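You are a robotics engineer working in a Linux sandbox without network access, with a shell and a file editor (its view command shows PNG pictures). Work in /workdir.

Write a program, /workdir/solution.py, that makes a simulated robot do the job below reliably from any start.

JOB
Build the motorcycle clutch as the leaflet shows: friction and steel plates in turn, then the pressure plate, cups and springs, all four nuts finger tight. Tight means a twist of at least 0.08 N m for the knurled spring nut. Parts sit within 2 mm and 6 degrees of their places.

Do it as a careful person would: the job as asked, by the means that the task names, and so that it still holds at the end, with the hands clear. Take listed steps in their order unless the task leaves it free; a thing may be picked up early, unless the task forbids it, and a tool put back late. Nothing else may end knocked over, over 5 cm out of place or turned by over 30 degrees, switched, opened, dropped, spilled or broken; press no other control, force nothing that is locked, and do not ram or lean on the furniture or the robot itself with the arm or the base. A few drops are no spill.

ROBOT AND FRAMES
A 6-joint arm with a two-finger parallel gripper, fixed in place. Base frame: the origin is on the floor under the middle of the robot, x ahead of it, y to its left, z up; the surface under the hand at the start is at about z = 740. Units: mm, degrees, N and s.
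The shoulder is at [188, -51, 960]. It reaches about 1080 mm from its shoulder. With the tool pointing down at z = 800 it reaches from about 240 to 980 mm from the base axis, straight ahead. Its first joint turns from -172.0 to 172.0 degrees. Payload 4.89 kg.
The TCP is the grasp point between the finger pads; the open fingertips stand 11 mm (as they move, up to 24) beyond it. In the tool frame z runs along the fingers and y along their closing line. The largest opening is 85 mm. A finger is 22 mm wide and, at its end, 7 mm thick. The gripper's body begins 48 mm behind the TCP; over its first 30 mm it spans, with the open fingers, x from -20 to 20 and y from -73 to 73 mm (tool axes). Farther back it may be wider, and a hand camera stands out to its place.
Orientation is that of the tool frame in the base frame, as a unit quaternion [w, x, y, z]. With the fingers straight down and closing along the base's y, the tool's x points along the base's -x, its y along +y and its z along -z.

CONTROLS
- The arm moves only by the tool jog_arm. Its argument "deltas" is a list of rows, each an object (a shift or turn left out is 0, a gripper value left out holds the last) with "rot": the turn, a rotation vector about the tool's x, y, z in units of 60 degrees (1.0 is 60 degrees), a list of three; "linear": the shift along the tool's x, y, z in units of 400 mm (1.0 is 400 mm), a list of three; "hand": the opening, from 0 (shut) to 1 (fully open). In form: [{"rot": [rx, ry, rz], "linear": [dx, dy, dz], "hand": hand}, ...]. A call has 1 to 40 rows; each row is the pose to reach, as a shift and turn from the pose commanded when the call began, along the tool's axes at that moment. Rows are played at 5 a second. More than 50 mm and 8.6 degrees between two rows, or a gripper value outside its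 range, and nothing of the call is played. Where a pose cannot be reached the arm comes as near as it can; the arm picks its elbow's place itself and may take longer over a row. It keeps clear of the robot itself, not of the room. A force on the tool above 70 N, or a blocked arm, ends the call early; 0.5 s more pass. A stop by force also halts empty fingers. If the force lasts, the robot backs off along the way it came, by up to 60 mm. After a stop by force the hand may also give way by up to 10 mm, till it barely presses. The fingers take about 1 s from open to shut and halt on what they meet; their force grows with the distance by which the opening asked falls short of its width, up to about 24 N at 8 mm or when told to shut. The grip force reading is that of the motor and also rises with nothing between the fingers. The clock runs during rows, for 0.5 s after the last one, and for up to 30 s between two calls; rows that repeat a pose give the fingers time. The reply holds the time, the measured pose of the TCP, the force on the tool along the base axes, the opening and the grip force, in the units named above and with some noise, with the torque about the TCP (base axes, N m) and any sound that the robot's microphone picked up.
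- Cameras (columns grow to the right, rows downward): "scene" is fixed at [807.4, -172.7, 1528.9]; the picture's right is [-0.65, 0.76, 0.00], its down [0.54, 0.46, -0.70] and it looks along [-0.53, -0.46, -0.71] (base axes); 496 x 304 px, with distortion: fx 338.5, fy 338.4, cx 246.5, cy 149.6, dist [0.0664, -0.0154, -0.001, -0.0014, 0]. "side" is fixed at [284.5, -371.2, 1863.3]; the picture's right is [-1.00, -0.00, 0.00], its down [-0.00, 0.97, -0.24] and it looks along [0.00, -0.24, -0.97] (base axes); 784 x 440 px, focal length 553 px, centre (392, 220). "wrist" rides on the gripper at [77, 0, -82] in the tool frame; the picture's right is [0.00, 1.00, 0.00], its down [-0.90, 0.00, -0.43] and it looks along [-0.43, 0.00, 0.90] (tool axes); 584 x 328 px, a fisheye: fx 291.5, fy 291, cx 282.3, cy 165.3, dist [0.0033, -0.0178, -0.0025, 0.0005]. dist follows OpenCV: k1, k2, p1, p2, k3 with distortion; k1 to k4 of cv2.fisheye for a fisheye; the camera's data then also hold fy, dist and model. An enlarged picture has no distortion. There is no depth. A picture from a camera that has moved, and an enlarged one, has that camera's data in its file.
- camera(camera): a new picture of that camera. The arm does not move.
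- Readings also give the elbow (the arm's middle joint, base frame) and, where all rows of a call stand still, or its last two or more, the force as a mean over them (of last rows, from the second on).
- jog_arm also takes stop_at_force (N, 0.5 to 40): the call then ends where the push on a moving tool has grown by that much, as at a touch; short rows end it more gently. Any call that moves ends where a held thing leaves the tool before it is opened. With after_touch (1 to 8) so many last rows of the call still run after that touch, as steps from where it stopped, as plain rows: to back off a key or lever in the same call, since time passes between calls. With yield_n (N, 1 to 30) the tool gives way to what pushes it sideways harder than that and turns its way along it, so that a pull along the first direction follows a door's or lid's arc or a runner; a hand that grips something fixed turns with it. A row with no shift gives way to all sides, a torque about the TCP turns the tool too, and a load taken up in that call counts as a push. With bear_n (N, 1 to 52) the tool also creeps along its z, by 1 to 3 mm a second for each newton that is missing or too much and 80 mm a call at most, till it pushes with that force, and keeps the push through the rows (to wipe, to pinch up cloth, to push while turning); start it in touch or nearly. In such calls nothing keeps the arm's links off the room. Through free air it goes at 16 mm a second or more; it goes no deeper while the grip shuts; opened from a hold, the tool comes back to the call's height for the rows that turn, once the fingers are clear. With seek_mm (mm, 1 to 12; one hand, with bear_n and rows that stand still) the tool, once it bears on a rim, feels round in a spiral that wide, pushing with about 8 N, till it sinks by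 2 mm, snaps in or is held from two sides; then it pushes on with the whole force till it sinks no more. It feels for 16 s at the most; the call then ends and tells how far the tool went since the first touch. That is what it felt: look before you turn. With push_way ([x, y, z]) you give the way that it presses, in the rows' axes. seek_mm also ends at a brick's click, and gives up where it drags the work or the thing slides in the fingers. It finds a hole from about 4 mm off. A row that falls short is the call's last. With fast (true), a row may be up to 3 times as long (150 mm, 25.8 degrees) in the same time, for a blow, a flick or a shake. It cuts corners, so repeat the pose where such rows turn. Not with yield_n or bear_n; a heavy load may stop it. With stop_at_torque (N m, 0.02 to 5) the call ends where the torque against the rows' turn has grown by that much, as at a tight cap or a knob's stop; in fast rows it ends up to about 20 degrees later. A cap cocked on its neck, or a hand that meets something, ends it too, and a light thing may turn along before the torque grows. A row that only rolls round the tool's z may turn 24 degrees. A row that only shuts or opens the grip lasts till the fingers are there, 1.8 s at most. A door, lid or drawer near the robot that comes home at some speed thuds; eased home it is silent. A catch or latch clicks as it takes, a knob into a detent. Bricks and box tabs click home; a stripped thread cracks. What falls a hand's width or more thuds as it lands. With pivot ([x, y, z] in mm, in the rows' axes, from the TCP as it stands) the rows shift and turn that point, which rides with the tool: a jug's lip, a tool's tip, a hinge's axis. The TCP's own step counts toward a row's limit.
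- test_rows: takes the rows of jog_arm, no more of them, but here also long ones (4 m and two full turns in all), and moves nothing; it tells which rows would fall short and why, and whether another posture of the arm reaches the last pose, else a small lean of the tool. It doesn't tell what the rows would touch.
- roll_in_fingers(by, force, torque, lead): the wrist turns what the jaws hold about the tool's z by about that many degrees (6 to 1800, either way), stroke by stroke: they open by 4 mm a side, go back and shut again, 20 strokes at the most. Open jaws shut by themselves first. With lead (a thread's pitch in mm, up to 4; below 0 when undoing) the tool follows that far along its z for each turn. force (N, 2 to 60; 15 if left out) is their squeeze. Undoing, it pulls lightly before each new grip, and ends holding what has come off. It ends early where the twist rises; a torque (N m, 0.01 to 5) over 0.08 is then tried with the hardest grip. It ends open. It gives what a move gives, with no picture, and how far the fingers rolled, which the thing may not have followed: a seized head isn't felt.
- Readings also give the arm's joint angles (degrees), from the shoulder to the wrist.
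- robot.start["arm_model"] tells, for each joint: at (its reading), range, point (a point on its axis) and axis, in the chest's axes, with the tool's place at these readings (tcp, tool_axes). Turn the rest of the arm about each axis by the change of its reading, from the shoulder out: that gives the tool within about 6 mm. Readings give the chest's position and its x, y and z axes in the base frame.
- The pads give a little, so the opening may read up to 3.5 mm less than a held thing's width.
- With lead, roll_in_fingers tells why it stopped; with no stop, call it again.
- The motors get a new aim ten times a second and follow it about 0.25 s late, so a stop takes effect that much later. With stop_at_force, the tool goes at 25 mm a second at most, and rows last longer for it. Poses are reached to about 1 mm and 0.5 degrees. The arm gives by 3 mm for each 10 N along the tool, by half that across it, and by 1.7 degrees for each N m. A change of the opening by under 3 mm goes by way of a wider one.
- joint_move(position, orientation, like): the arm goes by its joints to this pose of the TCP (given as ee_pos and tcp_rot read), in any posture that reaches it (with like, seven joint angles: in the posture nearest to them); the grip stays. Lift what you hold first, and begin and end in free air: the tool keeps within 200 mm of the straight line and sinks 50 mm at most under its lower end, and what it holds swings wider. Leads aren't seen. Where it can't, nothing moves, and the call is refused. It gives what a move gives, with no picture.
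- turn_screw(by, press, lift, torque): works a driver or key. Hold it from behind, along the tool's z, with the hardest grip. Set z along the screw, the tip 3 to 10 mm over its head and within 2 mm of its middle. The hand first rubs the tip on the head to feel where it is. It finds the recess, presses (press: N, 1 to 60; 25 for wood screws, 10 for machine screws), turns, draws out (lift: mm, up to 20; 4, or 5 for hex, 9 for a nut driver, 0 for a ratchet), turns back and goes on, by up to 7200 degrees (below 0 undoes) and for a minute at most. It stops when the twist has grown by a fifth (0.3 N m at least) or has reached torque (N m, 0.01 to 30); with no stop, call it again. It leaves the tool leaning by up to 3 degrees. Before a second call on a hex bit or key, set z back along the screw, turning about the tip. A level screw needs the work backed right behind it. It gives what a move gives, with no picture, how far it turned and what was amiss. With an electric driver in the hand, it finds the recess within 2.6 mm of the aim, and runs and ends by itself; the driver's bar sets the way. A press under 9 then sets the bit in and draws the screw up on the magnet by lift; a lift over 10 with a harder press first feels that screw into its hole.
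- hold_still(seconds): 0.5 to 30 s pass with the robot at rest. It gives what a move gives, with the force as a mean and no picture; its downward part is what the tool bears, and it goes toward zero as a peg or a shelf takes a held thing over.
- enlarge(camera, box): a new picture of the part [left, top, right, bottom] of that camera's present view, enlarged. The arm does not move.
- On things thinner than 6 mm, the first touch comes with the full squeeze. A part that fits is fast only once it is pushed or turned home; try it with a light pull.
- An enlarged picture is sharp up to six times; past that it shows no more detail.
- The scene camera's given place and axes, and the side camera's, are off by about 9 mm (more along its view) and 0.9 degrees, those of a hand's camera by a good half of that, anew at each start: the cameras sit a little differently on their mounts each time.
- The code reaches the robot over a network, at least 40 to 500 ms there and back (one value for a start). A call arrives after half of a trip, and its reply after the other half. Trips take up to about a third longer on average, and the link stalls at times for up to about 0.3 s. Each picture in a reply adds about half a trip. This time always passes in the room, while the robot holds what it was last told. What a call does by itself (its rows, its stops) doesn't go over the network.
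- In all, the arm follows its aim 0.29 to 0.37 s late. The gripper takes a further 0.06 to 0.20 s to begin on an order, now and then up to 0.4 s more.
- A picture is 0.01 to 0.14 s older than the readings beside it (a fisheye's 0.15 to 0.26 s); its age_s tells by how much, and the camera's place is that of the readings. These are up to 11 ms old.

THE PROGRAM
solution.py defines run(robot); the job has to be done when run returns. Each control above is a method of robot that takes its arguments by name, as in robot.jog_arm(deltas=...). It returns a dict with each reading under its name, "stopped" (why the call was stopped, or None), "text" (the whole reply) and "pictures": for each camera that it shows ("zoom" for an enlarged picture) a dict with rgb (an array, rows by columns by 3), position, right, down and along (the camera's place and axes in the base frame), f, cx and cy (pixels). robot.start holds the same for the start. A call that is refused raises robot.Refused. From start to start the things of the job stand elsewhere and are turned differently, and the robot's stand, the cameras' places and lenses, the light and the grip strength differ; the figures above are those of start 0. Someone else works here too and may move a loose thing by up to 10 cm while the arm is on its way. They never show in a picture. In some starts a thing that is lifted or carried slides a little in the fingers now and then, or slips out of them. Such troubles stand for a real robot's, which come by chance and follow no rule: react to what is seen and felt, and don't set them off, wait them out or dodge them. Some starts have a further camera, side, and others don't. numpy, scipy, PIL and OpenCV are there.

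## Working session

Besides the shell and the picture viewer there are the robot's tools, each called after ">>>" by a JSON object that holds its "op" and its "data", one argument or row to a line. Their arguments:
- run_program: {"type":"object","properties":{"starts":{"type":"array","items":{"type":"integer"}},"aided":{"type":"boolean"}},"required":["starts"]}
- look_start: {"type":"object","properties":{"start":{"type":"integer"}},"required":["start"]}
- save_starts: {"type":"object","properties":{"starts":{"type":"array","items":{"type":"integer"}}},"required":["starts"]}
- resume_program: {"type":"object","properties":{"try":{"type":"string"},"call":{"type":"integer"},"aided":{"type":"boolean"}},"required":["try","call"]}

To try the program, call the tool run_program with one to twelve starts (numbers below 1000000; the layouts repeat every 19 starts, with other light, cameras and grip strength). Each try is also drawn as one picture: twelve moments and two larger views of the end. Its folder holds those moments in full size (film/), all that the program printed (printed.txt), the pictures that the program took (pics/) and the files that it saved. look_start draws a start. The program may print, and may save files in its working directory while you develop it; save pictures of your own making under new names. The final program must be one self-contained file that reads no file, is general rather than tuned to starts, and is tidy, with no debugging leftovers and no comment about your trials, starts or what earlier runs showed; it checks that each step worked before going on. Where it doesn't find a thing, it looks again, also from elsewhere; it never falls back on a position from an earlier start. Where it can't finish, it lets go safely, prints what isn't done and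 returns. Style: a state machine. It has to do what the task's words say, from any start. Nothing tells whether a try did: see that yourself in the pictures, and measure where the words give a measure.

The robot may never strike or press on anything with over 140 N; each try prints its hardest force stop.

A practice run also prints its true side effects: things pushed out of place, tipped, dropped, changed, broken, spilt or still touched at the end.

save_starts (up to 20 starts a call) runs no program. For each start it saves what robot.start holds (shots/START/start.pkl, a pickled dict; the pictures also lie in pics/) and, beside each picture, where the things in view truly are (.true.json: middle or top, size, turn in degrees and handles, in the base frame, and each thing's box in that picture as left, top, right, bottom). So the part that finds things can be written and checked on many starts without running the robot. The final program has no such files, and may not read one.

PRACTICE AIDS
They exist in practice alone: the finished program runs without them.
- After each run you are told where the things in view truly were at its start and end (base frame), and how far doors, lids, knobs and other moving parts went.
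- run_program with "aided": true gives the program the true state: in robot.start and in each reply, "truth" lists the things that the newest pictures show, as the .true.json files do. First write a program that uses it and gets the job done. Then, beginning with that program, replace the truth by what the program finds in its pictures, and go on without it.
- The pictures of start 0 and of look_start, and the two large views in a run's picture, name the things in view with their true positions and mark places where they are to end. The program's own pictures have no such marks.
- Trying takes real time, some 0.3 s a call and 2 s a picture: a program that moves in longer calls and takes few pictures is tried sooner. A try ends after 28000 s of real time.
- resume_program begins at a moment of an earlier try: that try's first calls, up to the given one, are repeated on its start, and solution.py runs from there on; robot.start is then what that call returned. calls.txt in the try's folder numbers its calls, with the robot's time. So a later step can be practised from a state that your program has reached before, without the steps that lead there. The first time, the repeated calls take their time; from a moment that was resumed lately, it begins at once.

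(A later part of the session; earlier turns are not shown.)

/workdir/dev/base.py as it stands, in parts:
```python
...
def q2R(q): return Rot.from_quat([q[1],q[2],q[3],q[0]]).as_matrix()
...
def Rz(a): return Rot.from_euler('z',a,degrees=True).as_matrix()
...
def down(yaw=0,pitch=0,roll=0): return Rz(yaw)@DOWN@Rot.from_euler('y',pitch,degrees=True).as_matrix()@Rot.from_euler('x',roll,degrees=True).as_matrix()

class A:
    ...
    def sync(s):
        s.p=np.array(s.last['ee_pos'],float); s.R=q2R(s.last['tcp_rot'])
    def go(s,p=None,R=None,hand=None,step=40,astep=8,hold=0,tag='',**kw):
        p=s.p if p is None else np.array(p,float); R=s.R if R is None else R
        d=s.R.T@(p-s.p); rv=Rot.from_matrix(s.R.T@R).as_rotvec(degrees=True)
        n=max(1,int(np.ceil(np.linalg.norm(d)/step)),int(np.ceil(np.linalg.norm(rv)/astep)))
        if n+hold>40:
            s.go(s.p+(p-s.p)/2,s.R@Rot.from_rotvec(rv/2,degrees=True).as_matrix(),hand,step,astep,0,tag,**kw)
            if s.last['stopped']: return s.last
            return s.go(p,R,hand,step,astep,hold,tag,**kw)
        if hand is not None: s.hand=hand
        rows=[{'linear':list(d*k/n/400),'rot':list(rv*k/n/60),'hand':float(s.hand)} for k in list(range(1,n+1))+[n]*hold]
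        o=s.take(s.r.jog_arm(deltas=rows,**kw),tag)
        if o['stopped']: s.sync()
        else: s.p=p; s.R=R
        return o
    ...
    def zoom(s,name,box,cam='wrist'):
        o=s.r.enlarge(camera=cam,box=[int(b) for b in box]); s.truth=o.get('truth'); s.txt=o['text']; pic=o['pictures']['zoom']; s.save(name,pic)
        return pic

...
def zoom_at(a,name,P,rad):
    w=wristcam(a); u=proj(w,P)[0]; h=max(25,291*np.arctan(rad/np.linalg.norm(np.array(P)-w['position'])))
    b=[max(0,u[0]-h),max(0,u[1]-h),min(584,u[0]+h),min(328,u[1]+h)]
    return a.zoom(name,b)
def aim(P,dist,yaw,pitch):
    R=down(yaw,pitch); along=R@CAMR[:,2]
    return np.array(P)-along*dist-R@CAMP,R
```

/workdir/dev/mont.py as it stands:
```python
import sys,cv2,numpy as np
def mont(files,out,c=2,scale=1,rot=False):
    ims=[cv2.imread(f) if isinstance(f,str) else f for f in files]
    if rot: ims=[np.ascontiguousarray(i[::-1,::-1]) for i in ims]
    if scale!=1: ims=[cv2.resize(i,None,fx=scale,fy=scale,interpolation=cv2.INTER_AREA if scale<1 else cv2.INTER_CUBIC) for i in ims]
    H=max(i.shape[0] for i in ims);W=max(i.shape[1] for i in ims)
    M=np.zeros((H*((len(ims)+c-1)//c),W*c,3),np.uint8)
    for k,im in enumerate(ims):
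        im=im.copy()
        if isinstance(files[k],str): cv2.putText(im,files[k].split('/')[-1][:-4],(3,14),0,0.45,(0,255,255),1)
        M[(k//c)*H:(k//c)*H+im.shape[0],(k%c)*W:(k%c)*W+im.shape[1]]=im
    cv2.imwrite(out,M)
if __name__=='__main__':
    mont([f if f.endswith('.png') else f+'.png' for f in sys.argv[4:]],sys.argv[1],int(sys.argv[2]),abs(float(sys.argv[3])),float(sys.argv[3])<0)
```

>>> {"op": "run_program", "data": {
  "starts": [0],
  "aided": true
}}

```text
start 0: the program crashed; ended at 42 s after 29 calls; force stops 0; side effects: none; picture: runs/004_start0/film.png
truly, at the start (base frame, mm): friction plate middle [395.0, -577.0, 755.0], turned 180.0 degrees; steel clutch plate middle [15.0, -577.0, 754.0], turned -177.0 degrees; friction plate middle [395.0, -747.0, 755.0], turned 176.0 degrees; steel clutch plate middle [15.0, -747.0, 754.0], turned 178.0 degrees; friction plate middle [587.0, -557.0, 753.0], turned -171.0 degrees; steel clutch plate middle [-156.0, -577.0, 754.0], turned -179.0 degrees; friction plate middle [565.0, -747.0, 755.0], turned 177.0 degrees; pressure plate middle [-200.0, -563.0, 766.0], turned 27.0 degrees; spring cup middle [294.0, -615.0, 750.0], turned -92.0 degrees; clutch spring middle [213.0, -861.0, 755.0], turned -89.0 degrees; spring cup middle [192.0, -635.0, 750.0], turned -116.0 degrees; clutch spring middle [157.0, -494.0, 755.0], turned -16.0 degrees; spring cup middle [162.0, -566.0, 750.0], turned -167.0 degrees; clutch spring middle [242.0, -633.0, 755.0], turned 75.0 degrees; spring cup middle [133.0, -621.0, 750.0], turned -135.0 degrees; clutch spring middle [178.0, -846.0, 755.0], turned -35.0 degrees
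truly, at the end (base frame, mm): friction plate middle [395.0, -577.0, 755.0], turned 180.0 degrees; steel clutch plate middle [15.0, -577.0, 754.0], turned -177.0 degrees; friction plate middle [395.0, -747.0, 755.0], turned 176.0 degrees; steel clutch plate middle [15.0, -747.0, 754.0], turned 178.0 degrees; friction plate middle [587.0, -557.0, 753.0], turned -171.0 degrees; steel clutch plate middle [-156.0, -577.0, 754.0], turned -179.0 degrees; friction plate middle [565.0, -747.0, 755.0], turned 177.0 degrees; pressure plate middle [-200.0, -563.0, 766.0], turned 27.0 degrees; spring cup middle [294.0, -615.0, 750.0], turned -92.0 degrees; clutch spring middle [213.0, -861.0, 755.0], turned -89.0 degrees; spring cup middle [192.0, -635.0, 750.0], turned -116.0 degrees; clutch spring middle [157.0, -494.0, 755.0], turned -16.0 degrees; spring cup middle [162.0, -566.0, 750.0], turned -167.0 degrees; clutch spring middle [242.0, -633.0, 755.0], turned 75.0 degrees; spring cup middle [133.0, -621.0, 750.0], turned -135.0 degrees; clutch spring middle [178.0, -846.0, 755.0], turned -35.0 degrees
 t 3.7 p [205.3, -720.2, 1019.9] F [-0.2, -0.5, -0.8] T [-0.01, -0.02, -0.03] w 85.0 gf 0.2 stop None []
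 t 10.2 p [205.2, -778.7, 937.0] F [0.6, 0.4, -0.1] T [0.01, 0.0, 0.02] w 85.0 gf 0.0 stop None []
 t 17.1 p [205.2, -671.4, 917.4] F [-1.4, -1.1, -0.2] T [0.03, -0.02, 0.02] w 85.0 gf 0.1 stop None []
 t 20.4 p [205.0, -584.6, 885.4] F [-0.1, 0.3, 0.3] T [0.02, 0.01, -0.01] w 85.0 gf 0.1 stop None []
 t 24.3 p [205.2, -689.8, 968.3] F [0.1, 0.5, 0.3] T [0.02, 0.04, 0.03] w 85.0 gf 0.1 stop None []
 t 26.8 p [364.4, -763.6, 911.5] F [-0.3, 0.2, 0.0] T [0.02, -0.01, 0.05] w 85.0 gf 0.1 stop None []
 t 31.1 p [-16.4, -763.4, 911.6] F [-0.1, -0.7, -0.1] T [0.0, 0.0, 0.0] w 85.0 gf 0.0 stop None []
 t 34.0 p [-148.2, -651.6, 904.0] F [-0.9, -0.2, 0.1] T [-0.02, -0.07, -0.02] w 85.0 gf 0.0 stop None []
 t 36.0 p [-147.7, -651.8, 903.8] F [-0.1, -0.3, 0.5] T [-0.01, -0.02, 0.04] w 85.0 gf 0.1 stop None []
 t 40.1 p [182.5, -580.6, 1034.4] F [0.3, -0.2, 0.5] T [-0.02, -0.04, 0.0] w 85.0 gf 0.0 stop None []
Traceback (most recent call last):
  File "solution.py", line 83, in run
    a.go(*aim(P,250,-90,25.4),hold=2); zoom_at(a,'c_top',P,110);zoom_at(a,'c_top2',[215,-635,750],45);zoom_at(a,'n_top',[245,-510,750],45)
                                                                ~~~~~~~^^^^^^^^^^^^^^^^^^^^^^^^^^^^^^
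  File "solution.py", line 60, in zoom_at
    return a.zoom(name,b)
           ~~~~~~^^^^^^^^
  File "solution.py", line 41, in zoom
    o=s.r.enlarge(camera=cam,box=[int(b) for b in box]); s.truth=o.get('truth'); s.txt=o['text']; pic=o['pictures']['zoom']; s.save(name,pic)
Refused: 340 is not a number from 0 to 328
```

```bash
cd /workdir/runs/004_start0; python3 ../../dev/mont.py ../../v/a.png 2 -1 l4 l3 l2 l1; python3 ../../dev/mont.py ../../v/b.png 3 1 b_top b_obl b_side f_top s_top cup_side;
```

```text
(no output)
```

View /workdir/v/a.png

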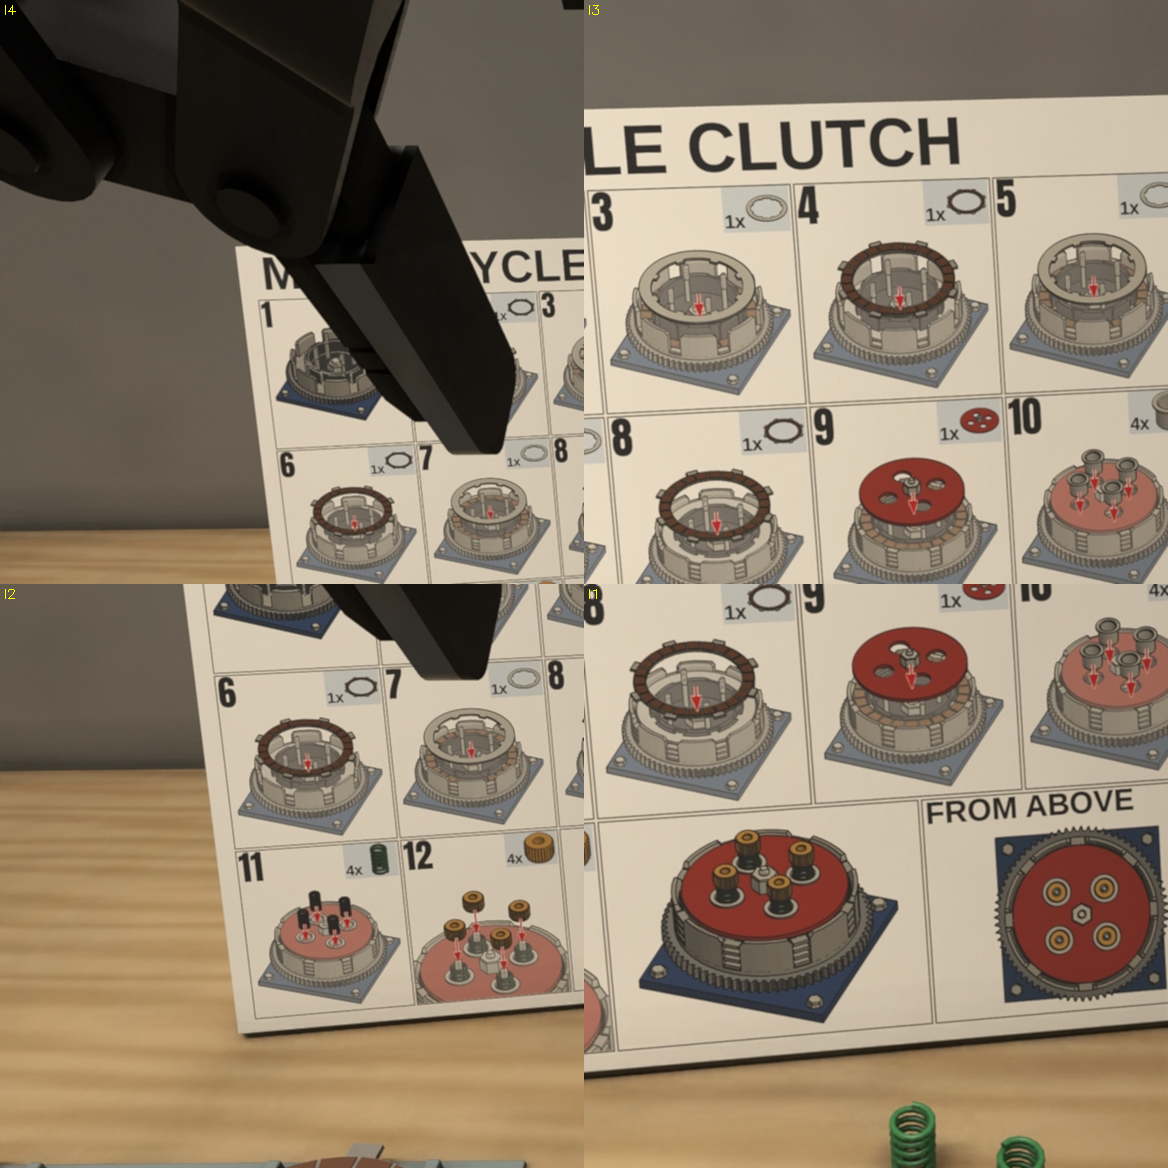

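View /workdir/v/b.png

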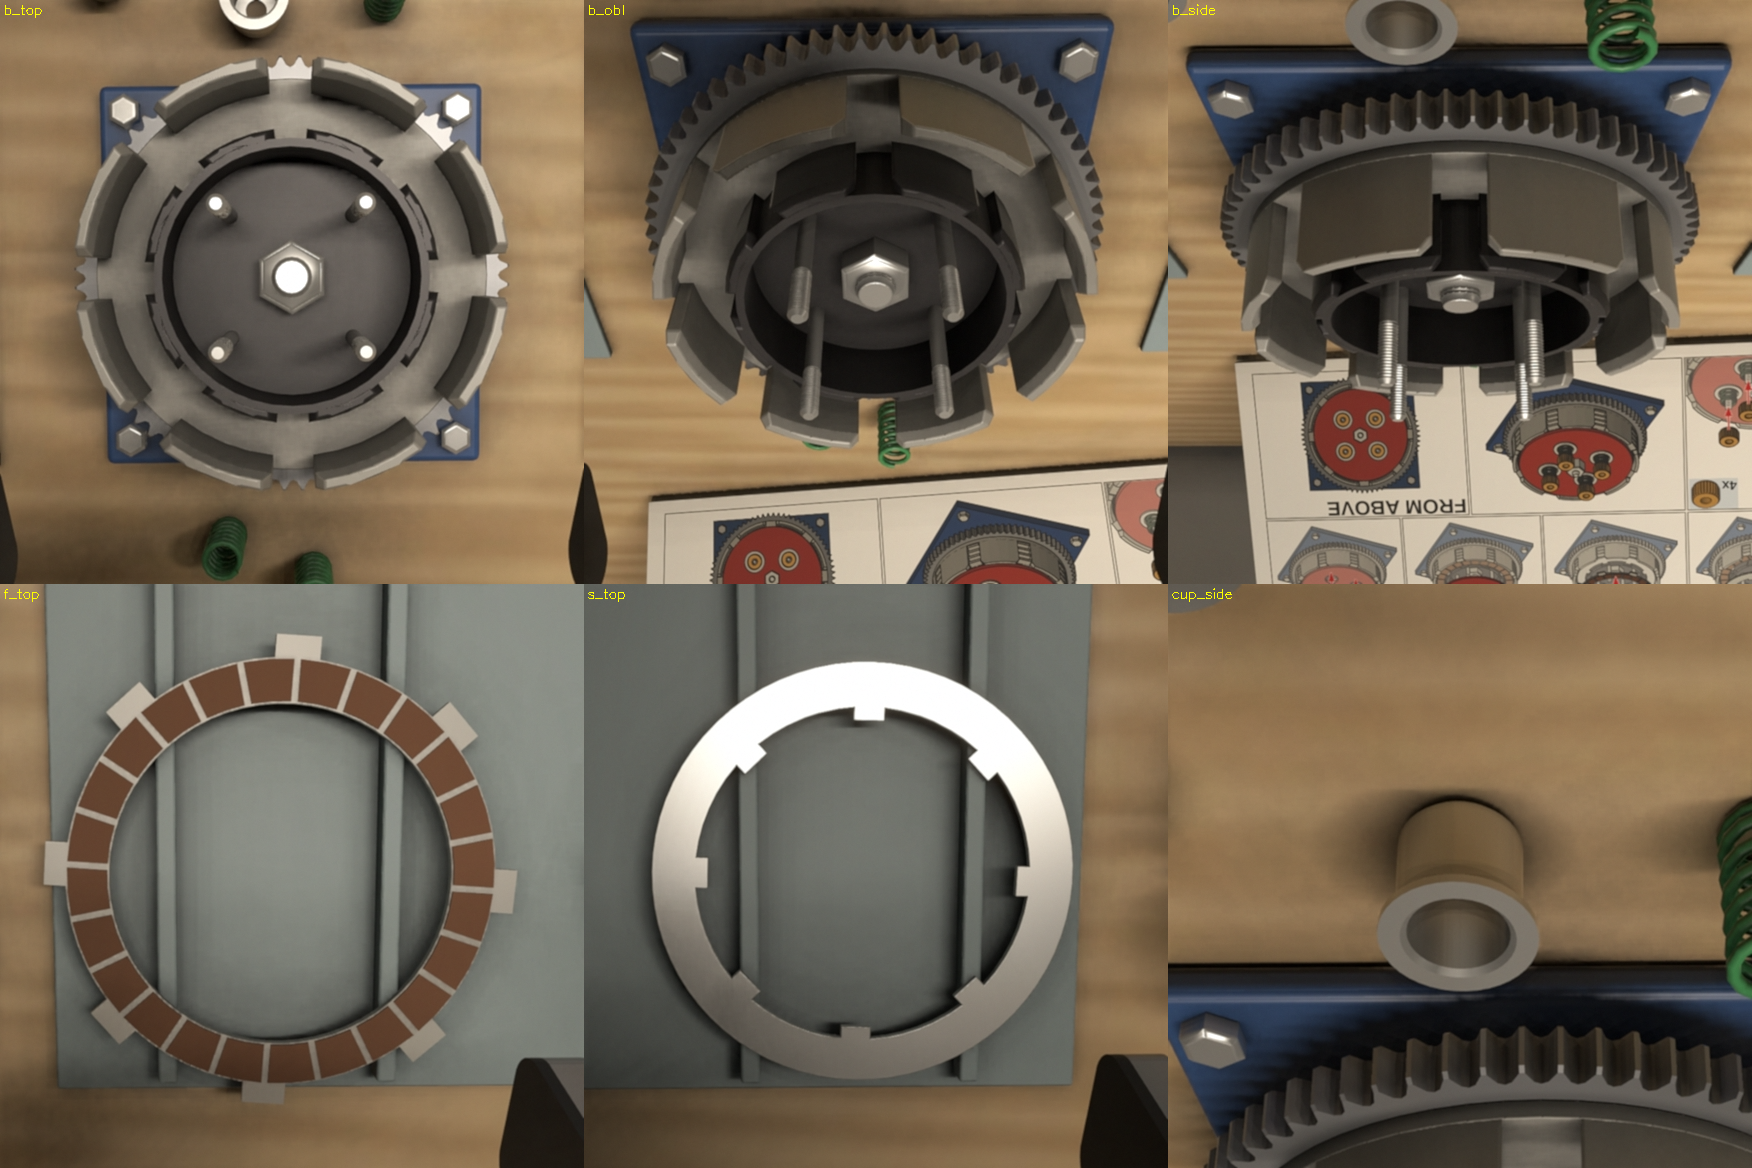

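```bash
cd /workdir; python3 - <<'EOF'
import pickle,numpy as np,glob
np.set_printoptions(precision=4,suppress=True,linewidth=200)
exec(open('dev/base.py').read())
for i in range(0,19,2):
    s=pickle.load(open(f'shots/{i}/start.pkl','rb'))
    m=s['arm_model']; P=np.array(m['point']); A_=np.array(m['axis']); j1=np.radians(m['at'][0])
    Rm=Rz(-m['at'][0])
    print(i,m['range'][0],P[0], [list(np.round(Rm@(p-P[0]),1).tolist()) for p in P[[1]]],np.round(np.linalg.norm(np.diff(np.vstack([P,m['tcp']]),axis=0),axis=1),1))
    w=s['pictures']['wrist']; R=np.array(m['tool_axes']).T; p=np.array(s['ee_pos'])
    print('    ',R.T@(w['position']-p),R.T@w['right'],R.T@w['along'],w['f'],w['fy'],w['cx'],w['cy'],w['dist'],w['age_s'])
for f in sorted(glob.glob('runs/004_start0/*.pkl')):
    d=pickle.load(open(f,'rb')); R=q2R(d['q']); print(f[16:],R.T@(d['position']-d['ee']),R.T@d['right'],R.T@d['along'],d['f'],d['cx'],d['cy'],d['rgb'].shape)
EOF
cd runs/004_start0; python3 ../../dev/mont.py ../../v/a.png 2 1 p_top p_side
```

```text
0 [-170.0, 170.0] [60.  0.  0.] [[0.0, 138.0, 0.0]] [138.    0.  444.7 392.  127.  141.4 142. ]
     [ 76.9408  -0.0082 -81.5616] [ 0.0016  1.     -0.0004] [-0.4299  0.001   0.9029] 291.5 291.0 282.3 165.3 [ 0.0033 -0.0178 -0.0025  0.0005] 0.24
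2 [-170.0, 170.0] [60.  0.  0.] [[-0.0, 138.0, 0.0]] [138.    0.  444.8 392.  127.  141.5 142. ]
     [ 77.1082  -0.0041 -81.9924] [-0.001  1.    -0.001] [-0.4307  0.0004  0.9026] 291.5 291.0 282.3 165.3 [ 0.0033 -0.0178 -0.0025  0.0005] 0.196
4 [-170.0, 170.0] [60.  0.  0.] [[-0.0, 138.0, 0.0]] [138.    0.  444.8 392.  127.  141.5 142. ]
     [ 76.9     -0.0798 -81.7   ] [-0.0026  1.      0.    ] [-0.4306 -0.0012  0.9025] 291.5 291.0 282.3 165.3 [ 0.0033 -0.0178 -0.0025  0.0005] 0.237
6 [-170.0, 170.0] [60.  0.  0.] [[0.1, 138.0, 0.0]] [138.    0.  444.7 391.9 127.  141.4 142. ]
     [ 76.8082   0.0765 -81.7923] [-0.001   1.      0.0013] [-0.4297 -0.0015  0.9031] 291.5 291.0 282.3 165.3 [ 0.0033 -0.0178 -0.0025  0.0005] 0.191
8 [-170.0, 170.0] [60.  0.  0.] [[-0.0, 138.0, 0.0]] [138.    0.  444.7 392.  127.  141.4 142.1]
     [ 77.       0.1082 -81.8   ] [-0.0003  1.     -0.0006] [-0.4296  0.0003  0.903 ] 291.5 291.0 282.3 165.3 [ 0.0033 -0.0178 -0.0025  0.0005] 0.194
10 [-170.0, 170.0] [60.  0.  0.] [[0.0, 138.0, 0.0]] [138.    0.  444.7 392.  127.  141.4 142.1]
     [ 76.7     -0.1077 -81.8   ] [-0.0005  1.      0.0004] [-0.4301 -0.0006  0.9028] 291.5 291.0 282.3 165.3 [ 0.0033 -0.0178 -0.0025  0.0005] 0.237
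12 [-170.0, 170.0] [60.  0.  0.] [[0.1, 138.0, 0.0]] [138.    0.  444.8 392.  127.  141.4 142.1]
     [ 76.6918   0.     -81.8077] [-0.0012  1.      0.0001] [-0.4299 -0.0006  0.9029] 291.5 291.0 282.3 165.3 [ 0.0033 -0.0178 -0.0025  0.0005] 0.242
14 [-170.0, 170.0] [60.  0.  0.] [[-0.0, 138.0, 0.0]] [138.    0.  444.8 392.  127.1 141.4 142.1]
     [ 76.7162   0.381  -81.8849] [-0.002   1.      0.0013] [-0.4303 -0.0021  0.9027] 291.5 291.0 282.3 165.3 [ 0.0033 -0.0178 -0.0025  0.0005] 0.156
16 [-170.0, 170.0] [60.  0.  0.] [[0.0, 138.0, 0.0]] [138.    0.  444.8 392.1 127.  141.3 142.1]
     [ 76.6917   0.1368 -81.8077] [-0.0009  1.     -0.0005] [-0.4313  0.0001  0.9021] 291.5 291.0 282.3 165.3 [ 0.0033 -0.0178 -0.0025  0.0005] 0.241
18 [-170.0, 170.0] [60.  0.  0.] [[-0.0, 138.0, 0.0]] [138.    0.  444.8 392.  126.9 141.4 142. ]
     [ 76.9     -0.3159 -82.    ] [-0.0009  1.      0.    ] [-0.4303 -0.0004  0.9027] 291.5 291.0 282.3 165.3 [ 0.0033 -0.0178 -0.0025  0.0005] 0.231
b_obl.pkl [ 76.7655  -0.0043 -81.8872] [ 0.0025  1.     -0.0005] [-0.431   0.0014  0.9024] 718.1 295.7 307.8 (584, 584, 3)
b_side.pkl [ 76.5404   0.2481 -81.9646] [ 0.0019  1.     -0.001 ] [-0.4304  0.0018  0.9027] 834.1 294.5 301.1 (584, 584, 3)
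b_top.pkl [ 77.5744  -0.3193 -81.7887] [0.0013 1.     0.0001] [-0.4274  0.0005  0.904 ] 725.8 292.6 310.9 (584, 584, 3)
b_top0.pkl [ 77.5744  -0.3193 -81.7887] [0.0014 1.     0.0003] [-0.4275  0.0004  0.904 ] 1447.5 51.8 564.8 (584, 584, 3)
b_top1.pkl [ 77.5744  -0.3193 -81.7887] [0.0014 1.     0.0003] [-0.4276  0.0004  0.9039] 1484.3 54.1 86.1 (584, 584, 3)
b_top2.pkl [ 77.5744  -0.3193 -81.7887] [0.0014 1.     0.0003] [-0.4275  0.0004  0.904 ] 1447.5 529.6 564.8 (584, 584, 3)
b_top3.pkl [ 77.5744  -0.3193 -81.7887] [0.0014 1.     0.0003] [-0.4276  0.0004  0.9039] 1484.3 532.6 89.1 (584, 584, 3)
c_top.pkl [ 77.2158   0.2573 -81.6701] [-0.0004  1.      0.0006] [-0.4288 -0.0007  0.9034] 751.2 641.2 -133.3 (584, 584, 3)
cup_side.pkl [ 76.5404   0.2481 -81.9646] [ 0.0019  1.     -0.001 ] [-0.4304  0.0018  0.9027] 1199.1 377.6 746.7 (584, 584, 3)
f_top.pkl [ 77.0466  -0.1541 -82.2582] [0.0012 1.     0.0014] [-0.4305 -0.0008  0.9026] 844.0 178.7 299.7 (584, 584, 3)
l1.pkl [ 76.7013  -0.4164 -81.8627] [ 0.0031  1.     -0.0019] [-0.4303  0.003   0.9027] 1081.9 240.2 333.3 (584, 584, 3)
l2.pkl [ 76.7515  -0.3165 -81.7761] [ 0.0033  1.     -0.002 ] [-0.4302  0.003   0.9028] 766.4 -209.5 329.4 (584, 584, 3)
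l3.pkl [ 76.7514  -0.4165 -81.7762] [ 0.0033  1.     -0.002 ] [-0.4301  0.003   0.9028] 988.7 239.7 -64.2 (584, 584, 3)
l4.pkl [ 76.7514  -0.4165 -81.7762] [ 0.0033  1.     -0.0019] [-0.4302  0.003   0.9028] 637.3 -174.5 -2.4 (584, 584, 3)
p_side.pkl [ 76.8206   0.277  -82.1261] [0.0009 1.     0.002 ] [-0.4296 -0.0016  0.903 ] 708.6 494.0 535.9 (584, 584, 3)
p_top.pkl [ 76.5657   0.8203 -82.057 ] [0.002  1.     0.0038] [-0.4287 -0.0026  0.9034] 708.6 494.0 535.9 (584, 584, 3)
s1.pkl [-120.6407   80.4797 -904.6359] [-0.0007 -1.     -0.0012] [ 0.2814 -0.0013  0.9596] 1971.8 399.1 784.0 (440, 784, 3)
s_top.pkl [ 76.9136   0.4775 -81.462 ] [0.0009 1.     0.002 ] [-0.4298 -0.0014  0.903 ] 842.8 175.8 296.2 (584, 584, 3)
```

View /workdir/v/a.png

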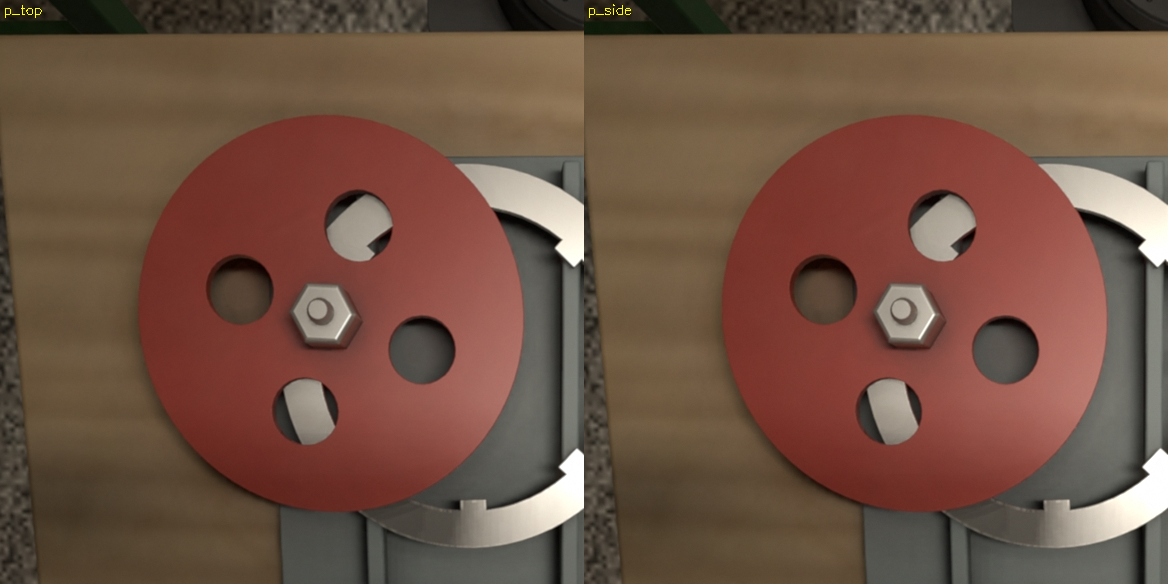

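```bash
cd /workdir; python3 - <<'EOF'
s=open('dev/base.py').read()
s=s.replace("""        if o['stopped']: s.sync()""","""        if 'out of reach' in o['text']: print([l for l in o['text'].split('\\n') if 'out of reach' in l], o['joint angles']); s.sync()
        elif o['stopped']: s.sync()""")
s=s.replace("b=[max(0,u[0]-h),max(0,u[1]-h),min(584,u[0]+h),min(328,u[1]+h)]","b=[np.clip(u[0]-h,0,560),np.clip(u[1]-h,0,300),np.clip(u[0]+h,24,584),np.clip(u[1]+h,28,328)]")
open('dev/base.py','w').write(s)
EOF
cat > dev/e1.py <<'EOF'
def run(robot):
    a=A(robot)
    a.go([205,-600,1020],down(-90,0),hold=1)
    B=np.array([205,-747,775])
    for k,(yaw,pitch,d) in enumerate([(-90,10,260),(-90,-25,250),(-150,0,250),(-200,10,260),(-30,0,250),(30,10,250),(-90,0,200)]):
        a.go(*aim(B,d,yaw,pitch),hold=2); zoom_at(a,'b%d'%k,B,90)
        if k==6:
            for j,(dx,dy) in enumerate([(1,1),(1,-1),(-1,1),(-1,-1)]): zoom_at(a,'bq%d'%j,B+[dx*35,dy*35,0],45)
    a.go(*aim(B,300,-90,0))
    P=[395,-577,755]
    for k,(yaw,pitch,d) in enumerate([(-90,15,250),(-90,-25,250),(-160,0,250),(-10,0,250),(50,0,230)]):
        a.go(*aim(P,d,yaw,pitch),hold=2); zoom_at(a,'f%d'%k,P,80)
    P=[215,-570,750]
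    a.go(*aim(P,250,-90,15),hold=2); zoom_at(a,'c_top',P,110);zoom_at(a,'c_top2',[215,-635,750],40);zoom_at(a,'n_top',[245,-510,750],40)
    a.go(*aim(P,260,-90,-35),hold=2); zoom_at(a,'n_side',[245,-510,750],40); zoom_at(a,'c_side',[215,-635,750],40)
    a.go(*aim(P,300,-90,0))
    P=[15,-577,755]
    for k,(yaw,pitch,d) in enumerate([(-90,15,250),(-90,-25,250)]):
        a.go(*aim(P,d,yaw,pitch),hold=2); zoom_at(a,'s%d'%k,P,80)
    P=[-200,-563,766]
    a.go(*aim(P,300,-90,0))
    for k,(yaw,pitch,d) in enumerate([(-110,0,250),(-140,-35,260),(-170,-45,270)]):
        a.go(*aim(P,d,yaw,pitch),hold=2); zoom_at(a,'p%d'%k,P,80)
    a.go(*aim(P,350,-110,0))
    for k,h in enumerate([1,0.75,0.5,0.25,0.1,0]):
        a.go(hand=h,hold=6); a.zoom('g%d'%k,[150,150,420,328])
EOF
cat dev/base.py dev/e1.py > solution.py
```

```text
(no output)
```

>>> {"op": "run_program", "data": {
  "starts": [0],
  "aided": true
}}

```text
start 0: the program ran to its end; ended at 116 s after 62 calls; force stops 0; side effects: none; picture: runs/005_start0/film.png
truly, at the start (base frame, mm): friction plate middle [395.0, -577.0, 755.0], turned 180.0 degrees; steel clutch plate middle [15.0, -577.0, 754.0], turned -177.0 degrees; friction plate middle [395.0, -747.0, 755.0], turned 176.0 degrees; steel clutch plate middle [15.0, -747.0, 754.0], turned 178.0 degrees; friction plate middle [587.0, -557.0, 753.0], turned -171.0 degrees; steel clutch plate middle [-156.0, -577.0, 754.0], turned -179.0 degrees; friction plate middle [565.0, -747.0, 755.0], turned 177.0 degrees; pressure plate middle [-200.0, -563.0, 766.0], turned 27.0 degrees; spring cup middle [294.0, -615.0, 750.0], turned -92.0 degrees; clutch spring middle [213.0, -861.0, 755.0], turned -89.0 degrees; spring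 cup middle [192.0, -635.0, 750.0], turned -116.0 degrees; clutch spring middle [157.0, -494.0, 755.0], turned -16.0 degrees; spring cup middle [162.0, -566.0, 750.0], turned -167.0 degrees; clutch spring middle [242.0, -633.0, 755.0], turned 75.0 degrees; spring cup middle [133.0, -621.0, 750.0], turned -135.0 degrees; clutch spring middle [178.0, -846.0, 755.0], turned -35.0 degrees
truly, at the end (base frame, mm): friction plate middle [395.0, -577.0, 755.0], turned 180.0 degrees; steel clutch plate middle [15.0, -577.0, 754.0], turned -177.0 degrees; friction plate middle [395.0, -747.0, 755.0], turned 176.0 degrees; steel clutch plate middle [15.0, -747.0, 754.0], turned 178.0 degrees; friction plate middle [587.0, -557.0, 753.0], turned -171.0 degrees; steel clutch plate middle [-156.0, -577.0, 754.0], turned -179.0 degrees; friction plate middle [565.0, -747.0, 755.0], turned 177.0 degrees; pressure plate middle [-200.0, -563.0, 766.0], turned 27.0 degrees; spring cup middle [294.0, -615.0, 750.0], turned -92.0 degrees; clutch spring middle [213.0, -861.0, 755.0], turned -89.0 degrees; spring cup middle [192.0, -635.0, 750.0], turned -116.0 degrees; clutch spring middle [157.0, -494.0, 755.0], turned -16.0 degrees; spring cup middle [162.0, -566.0, 750.0], turned -167.0 degrees; clutch spring middle [242.0, -633.0, 755.0], turned 75.0 degrees; spring cup middle [133.0, -621.0, 750.0], turned -135.0 degrees; clutch spring middle [178.0, -846.0, 755.0], turned -35.0 degrees
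T [-0.01, -0.01, 0.01] w 85.0 gf 0.0 stop None []
 t 71.3 p [215.3, -453.7, 854.7] F [0.1, -0.2, 0.0] T [-0.02, -0.01, -0.02] w 85.0 gf 0.0 stop None []
 t 75.0 p [215.3, -518.8, 939.1] F [0.2, -0.6, -0.7] T [0.04, -0.01, -0.01] w 85.0 gf 0.0 stop None []
 t 77.7 p [14.6, -584.2, 900.8] F [-0.4, 0.3, -0.4] T [-0.02, -0.03, -0.03] w 85.0 gf 0.0 stop None []
 t 80.7 p [15.2, -507.2, 878.8] F [0.3, -0.5, -0.4] T [0.02, -0.01, 0.02] w 85.0 gf 0.0 stop None []
["out of reach, approached as far as the arm can: row 5 (row 5: the arm would meet the robot's body; short by 3.0 mm and 1.0 degrees)"] [-113.7, 8.9, 0.0, 130.6, 155.3, 83.1, -22.8]
 t 82.8 p [9.3, -507.1, 880.8] F [0.5, 0.1, 0.4] T [0.03, -0.02, 0.04] w 85.0 gf 0.2 stop None []
["out of reach, approached as far as the arm can: row 1 (row 1: the arm would meet the robot's body; short by 32.0 mm and 2.0 degrees)"] [-114.3, 8.7, 0.0, 129.8, 153.5, 83.3, -23.5]
 t 84.1 p [3.8, -508.1, 880.5] F [0.3, -0.6, 0.4] T [0.01, 0.02, -0.02] w 85.0 gf 0.1 stop None []
["out of reach, approached as far as the arm can: row 1 (row 1: the arm would meet the robot's body; short by 28.0 mm and 4.0 degrees)"] [-114.9, 8.9, 0.0, 129.5, 153.5, 83.2, -23.6]
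 t 86.4 p [3.7, -508.1, 880.6] F [0.5, 0.1, -0.9] T [0.0, 0.0, -0.03] w 85.0 gf 0.0 stop None []
["out of reach, approached as far as the arm can: row 1 (row 1: the arm would meet the robot's body; short by 17.0 mm and 8.0 degrees)"] [-114.9, 8.9, 0.0, 129.5, 153.5, 83.3, -23.5]
 t 91.0 p [-59.8, -537.5, 852.4] F [0.4, -0.6, 0.4] T [-0.01, -0.01, -0.03] w 85.0 gf 0.1 stop None []
 t 94.0 p [-109.2, -518.7, 916.0] F [-0.7, -0.2, 0.1] T [-0.01, 0.01, 0.02] w 85.0 gf 0.1 stop None []
["out of reach, approached as far as the arm can: row 5 (row 5: the arm would meet the robot's body; short by 13.0 mm and 5.0 degrees)"] [-114.7, 12.3, 0.0, 122.5, 154.9, 107.0, 25.0]
 t 96.5 p [-109.2, -518.8, 915.9] F [-0.3, 0.0, -0.3] T [-0.03, 0.01, 0.01] w 85.0 gf 0.1 stop None []
 t 100.2 p [-109.2, -518.8, 915.9] F [-0.3, -0.3, -0.5] T [0.02, 0.02, 0.0] w 64.5 gf 0.0 stop None []
 t 103.9 p [-109.2, -518.8, 915.9] F [-0.3, -0.8, 0.0] T [-0.01, -0.01, -0.02] w 42.5 gf 0.1 stop None []
 t 107.7 p [-109.2, -518.8, 915.9] F [-0.2, 0.1, -0.3] T [-0.01, 0.03, 0.0] w 21.5 gf 0.0 stop None []
 t 111.2 p [-109.2, -518.8, 915.9] F [-0.2, -0.1, -0.1] T [-0.02, -0.01, -0.02] w 8.5 gf 0.1 stop None []
 t 114.8 p [-109.2, -518.8, 915.9] F [-0.8, 0.1, -0.3] T [-0.02, 0.0, -0.03] w 0.0 gf 19.7 stop None []
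```

```bash
cd /workdir/runs/005_start0; cut -c1-220 printed.txt | head -24; python3 ../../dev/mont.py ../../v/a.png 3 1 c_top2 n_top n_side c_side p1 p2;  python3 ../../dev/mont.py ../../v/b.png 2 1 bq3 bq1 bq2 bq0; python3 ../../dev/mont.py ../../v/c.png 3 0.7 g0 g1 g2 g3 g4 g5
```

```text
 t 3.6 p [205.5, -599.5, 1019.8] F [-0.3, -0.5, -0.8] T [-0.01, -0.02, -0.03] w 85.0 gf 0.2 stop None []
 t 6.2 p [204.8, -739.4, 931.3] F [-0.1, 0.3, -0.1] T [0.02, 0.01, 0.01] w 85.0 gf 0.1 stop None []
 t 9.5 p [205.4, -658.3, 892.2] F [-0.1, 0.6, -0.8] T [0.01, -0.04, -0.04] w 85.0 gf 0.1 stop None []
 t 13.7 p [230.9, -732.1, 918.4] F [-0.6, -0.4, 0.3] T [0.01, 0.0, 0.0] w 85.0 gf 0.1 stop None []
 t 17.4 p [212.0, -749.7, 931.2] F [0.0, 0.6, -0.2] T [0.01, 0.04, 0.03] w 85.0 gf 0.1 stop None []
 t 24.2 p [178.7, -731.8, 918.7] F [0.5, 0.2, 0.6] T [0.05, -0.01, 0.0] w 85.0 gf 0.1 stop None []
 t 28.2 p [200.1, -749.3, 921.8] F [0.2, 0.6, -0.2] T [-0.02, -0.02, -0.01] w 85.0 gf 0.0 stop None []
 t 33.8 p [204.8, -738.1, 872.7] F [0.0, 1.0, -0.4] T [0.03, -0.02, -0.06] w 85.0 gf 0.1 stop None []
 t 39.4 p [205.2, -694.4, 963.7] F [-0.4, 0.2, -0.5] T [0.01, 0.01, -0.01] w 85.0 gf 0.1 stop None []
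 t 42.1 p [394.7, -585.3, 901.3] F [0.0, 0.3, -0.3] T [0.02, 0.03, 0.01] w 85.0 gf 0.2 stop None []
 t 45.7 p [394.4, -488.8, 872.2] F [0.7, -0.3, 0.7] T [-0.04, 0.03, 0.04] w 85.0 gf 0.0 stop None []
 t 50.0 p [424.1, -566.5, 897.9] F [-0.3, -0.3, -0.3] T [0.03, -0.01, -0.02] w 85.0 gf 0.1 stop None []
 t 56.2 p [365.6, -571.8, 898.1] F [0.0, -0.2, 0.3] T [0.03, 0.0, 0.01] w 85.0 gf 0.0 stop None []
 t 60.1 p [380.9, -593.9, 880.2] F [-0.5, 0.1, -0.7] T [0.01, 0.0, 0.0] w 85.0 gf 0.0 stop None []
 t 66.0 p [214.8, -577.8, 896.0] F [-0.3, 0.3, -0.2] T [-0.01, -0.01, 0.01] w 85.0 gf 0.0 stop None []
 t 71.3 p [215.3, -453.7, 854.7] F [0.1, -0.2, 0.0] T [-0.02, -0.01, -0.02] w 85.0 gf 0.0 stop None []
 t 75.0 p [215.3, -518.8, 939.1] F [0.2, -0.6, -0.7] T [0.04, -0.01, -0.01] w 85.0 gf 0.0 stop None []
 t 77.7 p [14.6, -584.2, 900.8] F [-0.4, 0.3, -0.4] T [-0.02, -0.03, -0.03] w 85.0 gf 0.0 stop None []
 t 80.7 p [15.2, -507.2, 878.8] F [0.3, -0.5, -0.4] T [0.02, -0.01, 0.02] w 85.0 gf 0.0 stop None []
["out of reach, approached as far as the arm can: row 5 (row 5: the arm would meet the robot's body; short by 3.0 mm and 1.0 degrees)"] [-113.7, 8.9, 0.0, 130.6, 155.3, 83.1, -22.8]
 t 82.8 p [9.3, -507.1, 880.8] F [0.5, 0.1, 0.4] T [0.03, -0.02, 0.04] w 85.0 gf 0.2 stop None []
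["out of reach, approached as far as the arm can: row 1 (row 1: the arm would meet the robot's body; short by 32.0 mm and 2.0 degrees)"] [-114.3, 8.7, 0.0, 129.8, 153.5, 83.3, -23.5]
 t 84.1 p [3.8, -508.1, 880.5] F [0.3, -0.6, 0.4] T [0.01, 0.02, -0.02] w 85.0 gf 0.1 stop None []
["out of reach, approached as far as the arm can: row 1 (row 1: the arm would meet the robot's body; short by 28.0 mm and 4.0 degrees)"] [-114.9, 8.9, 0.0, 129.5, 153.5, 83.2, -23.6]
```

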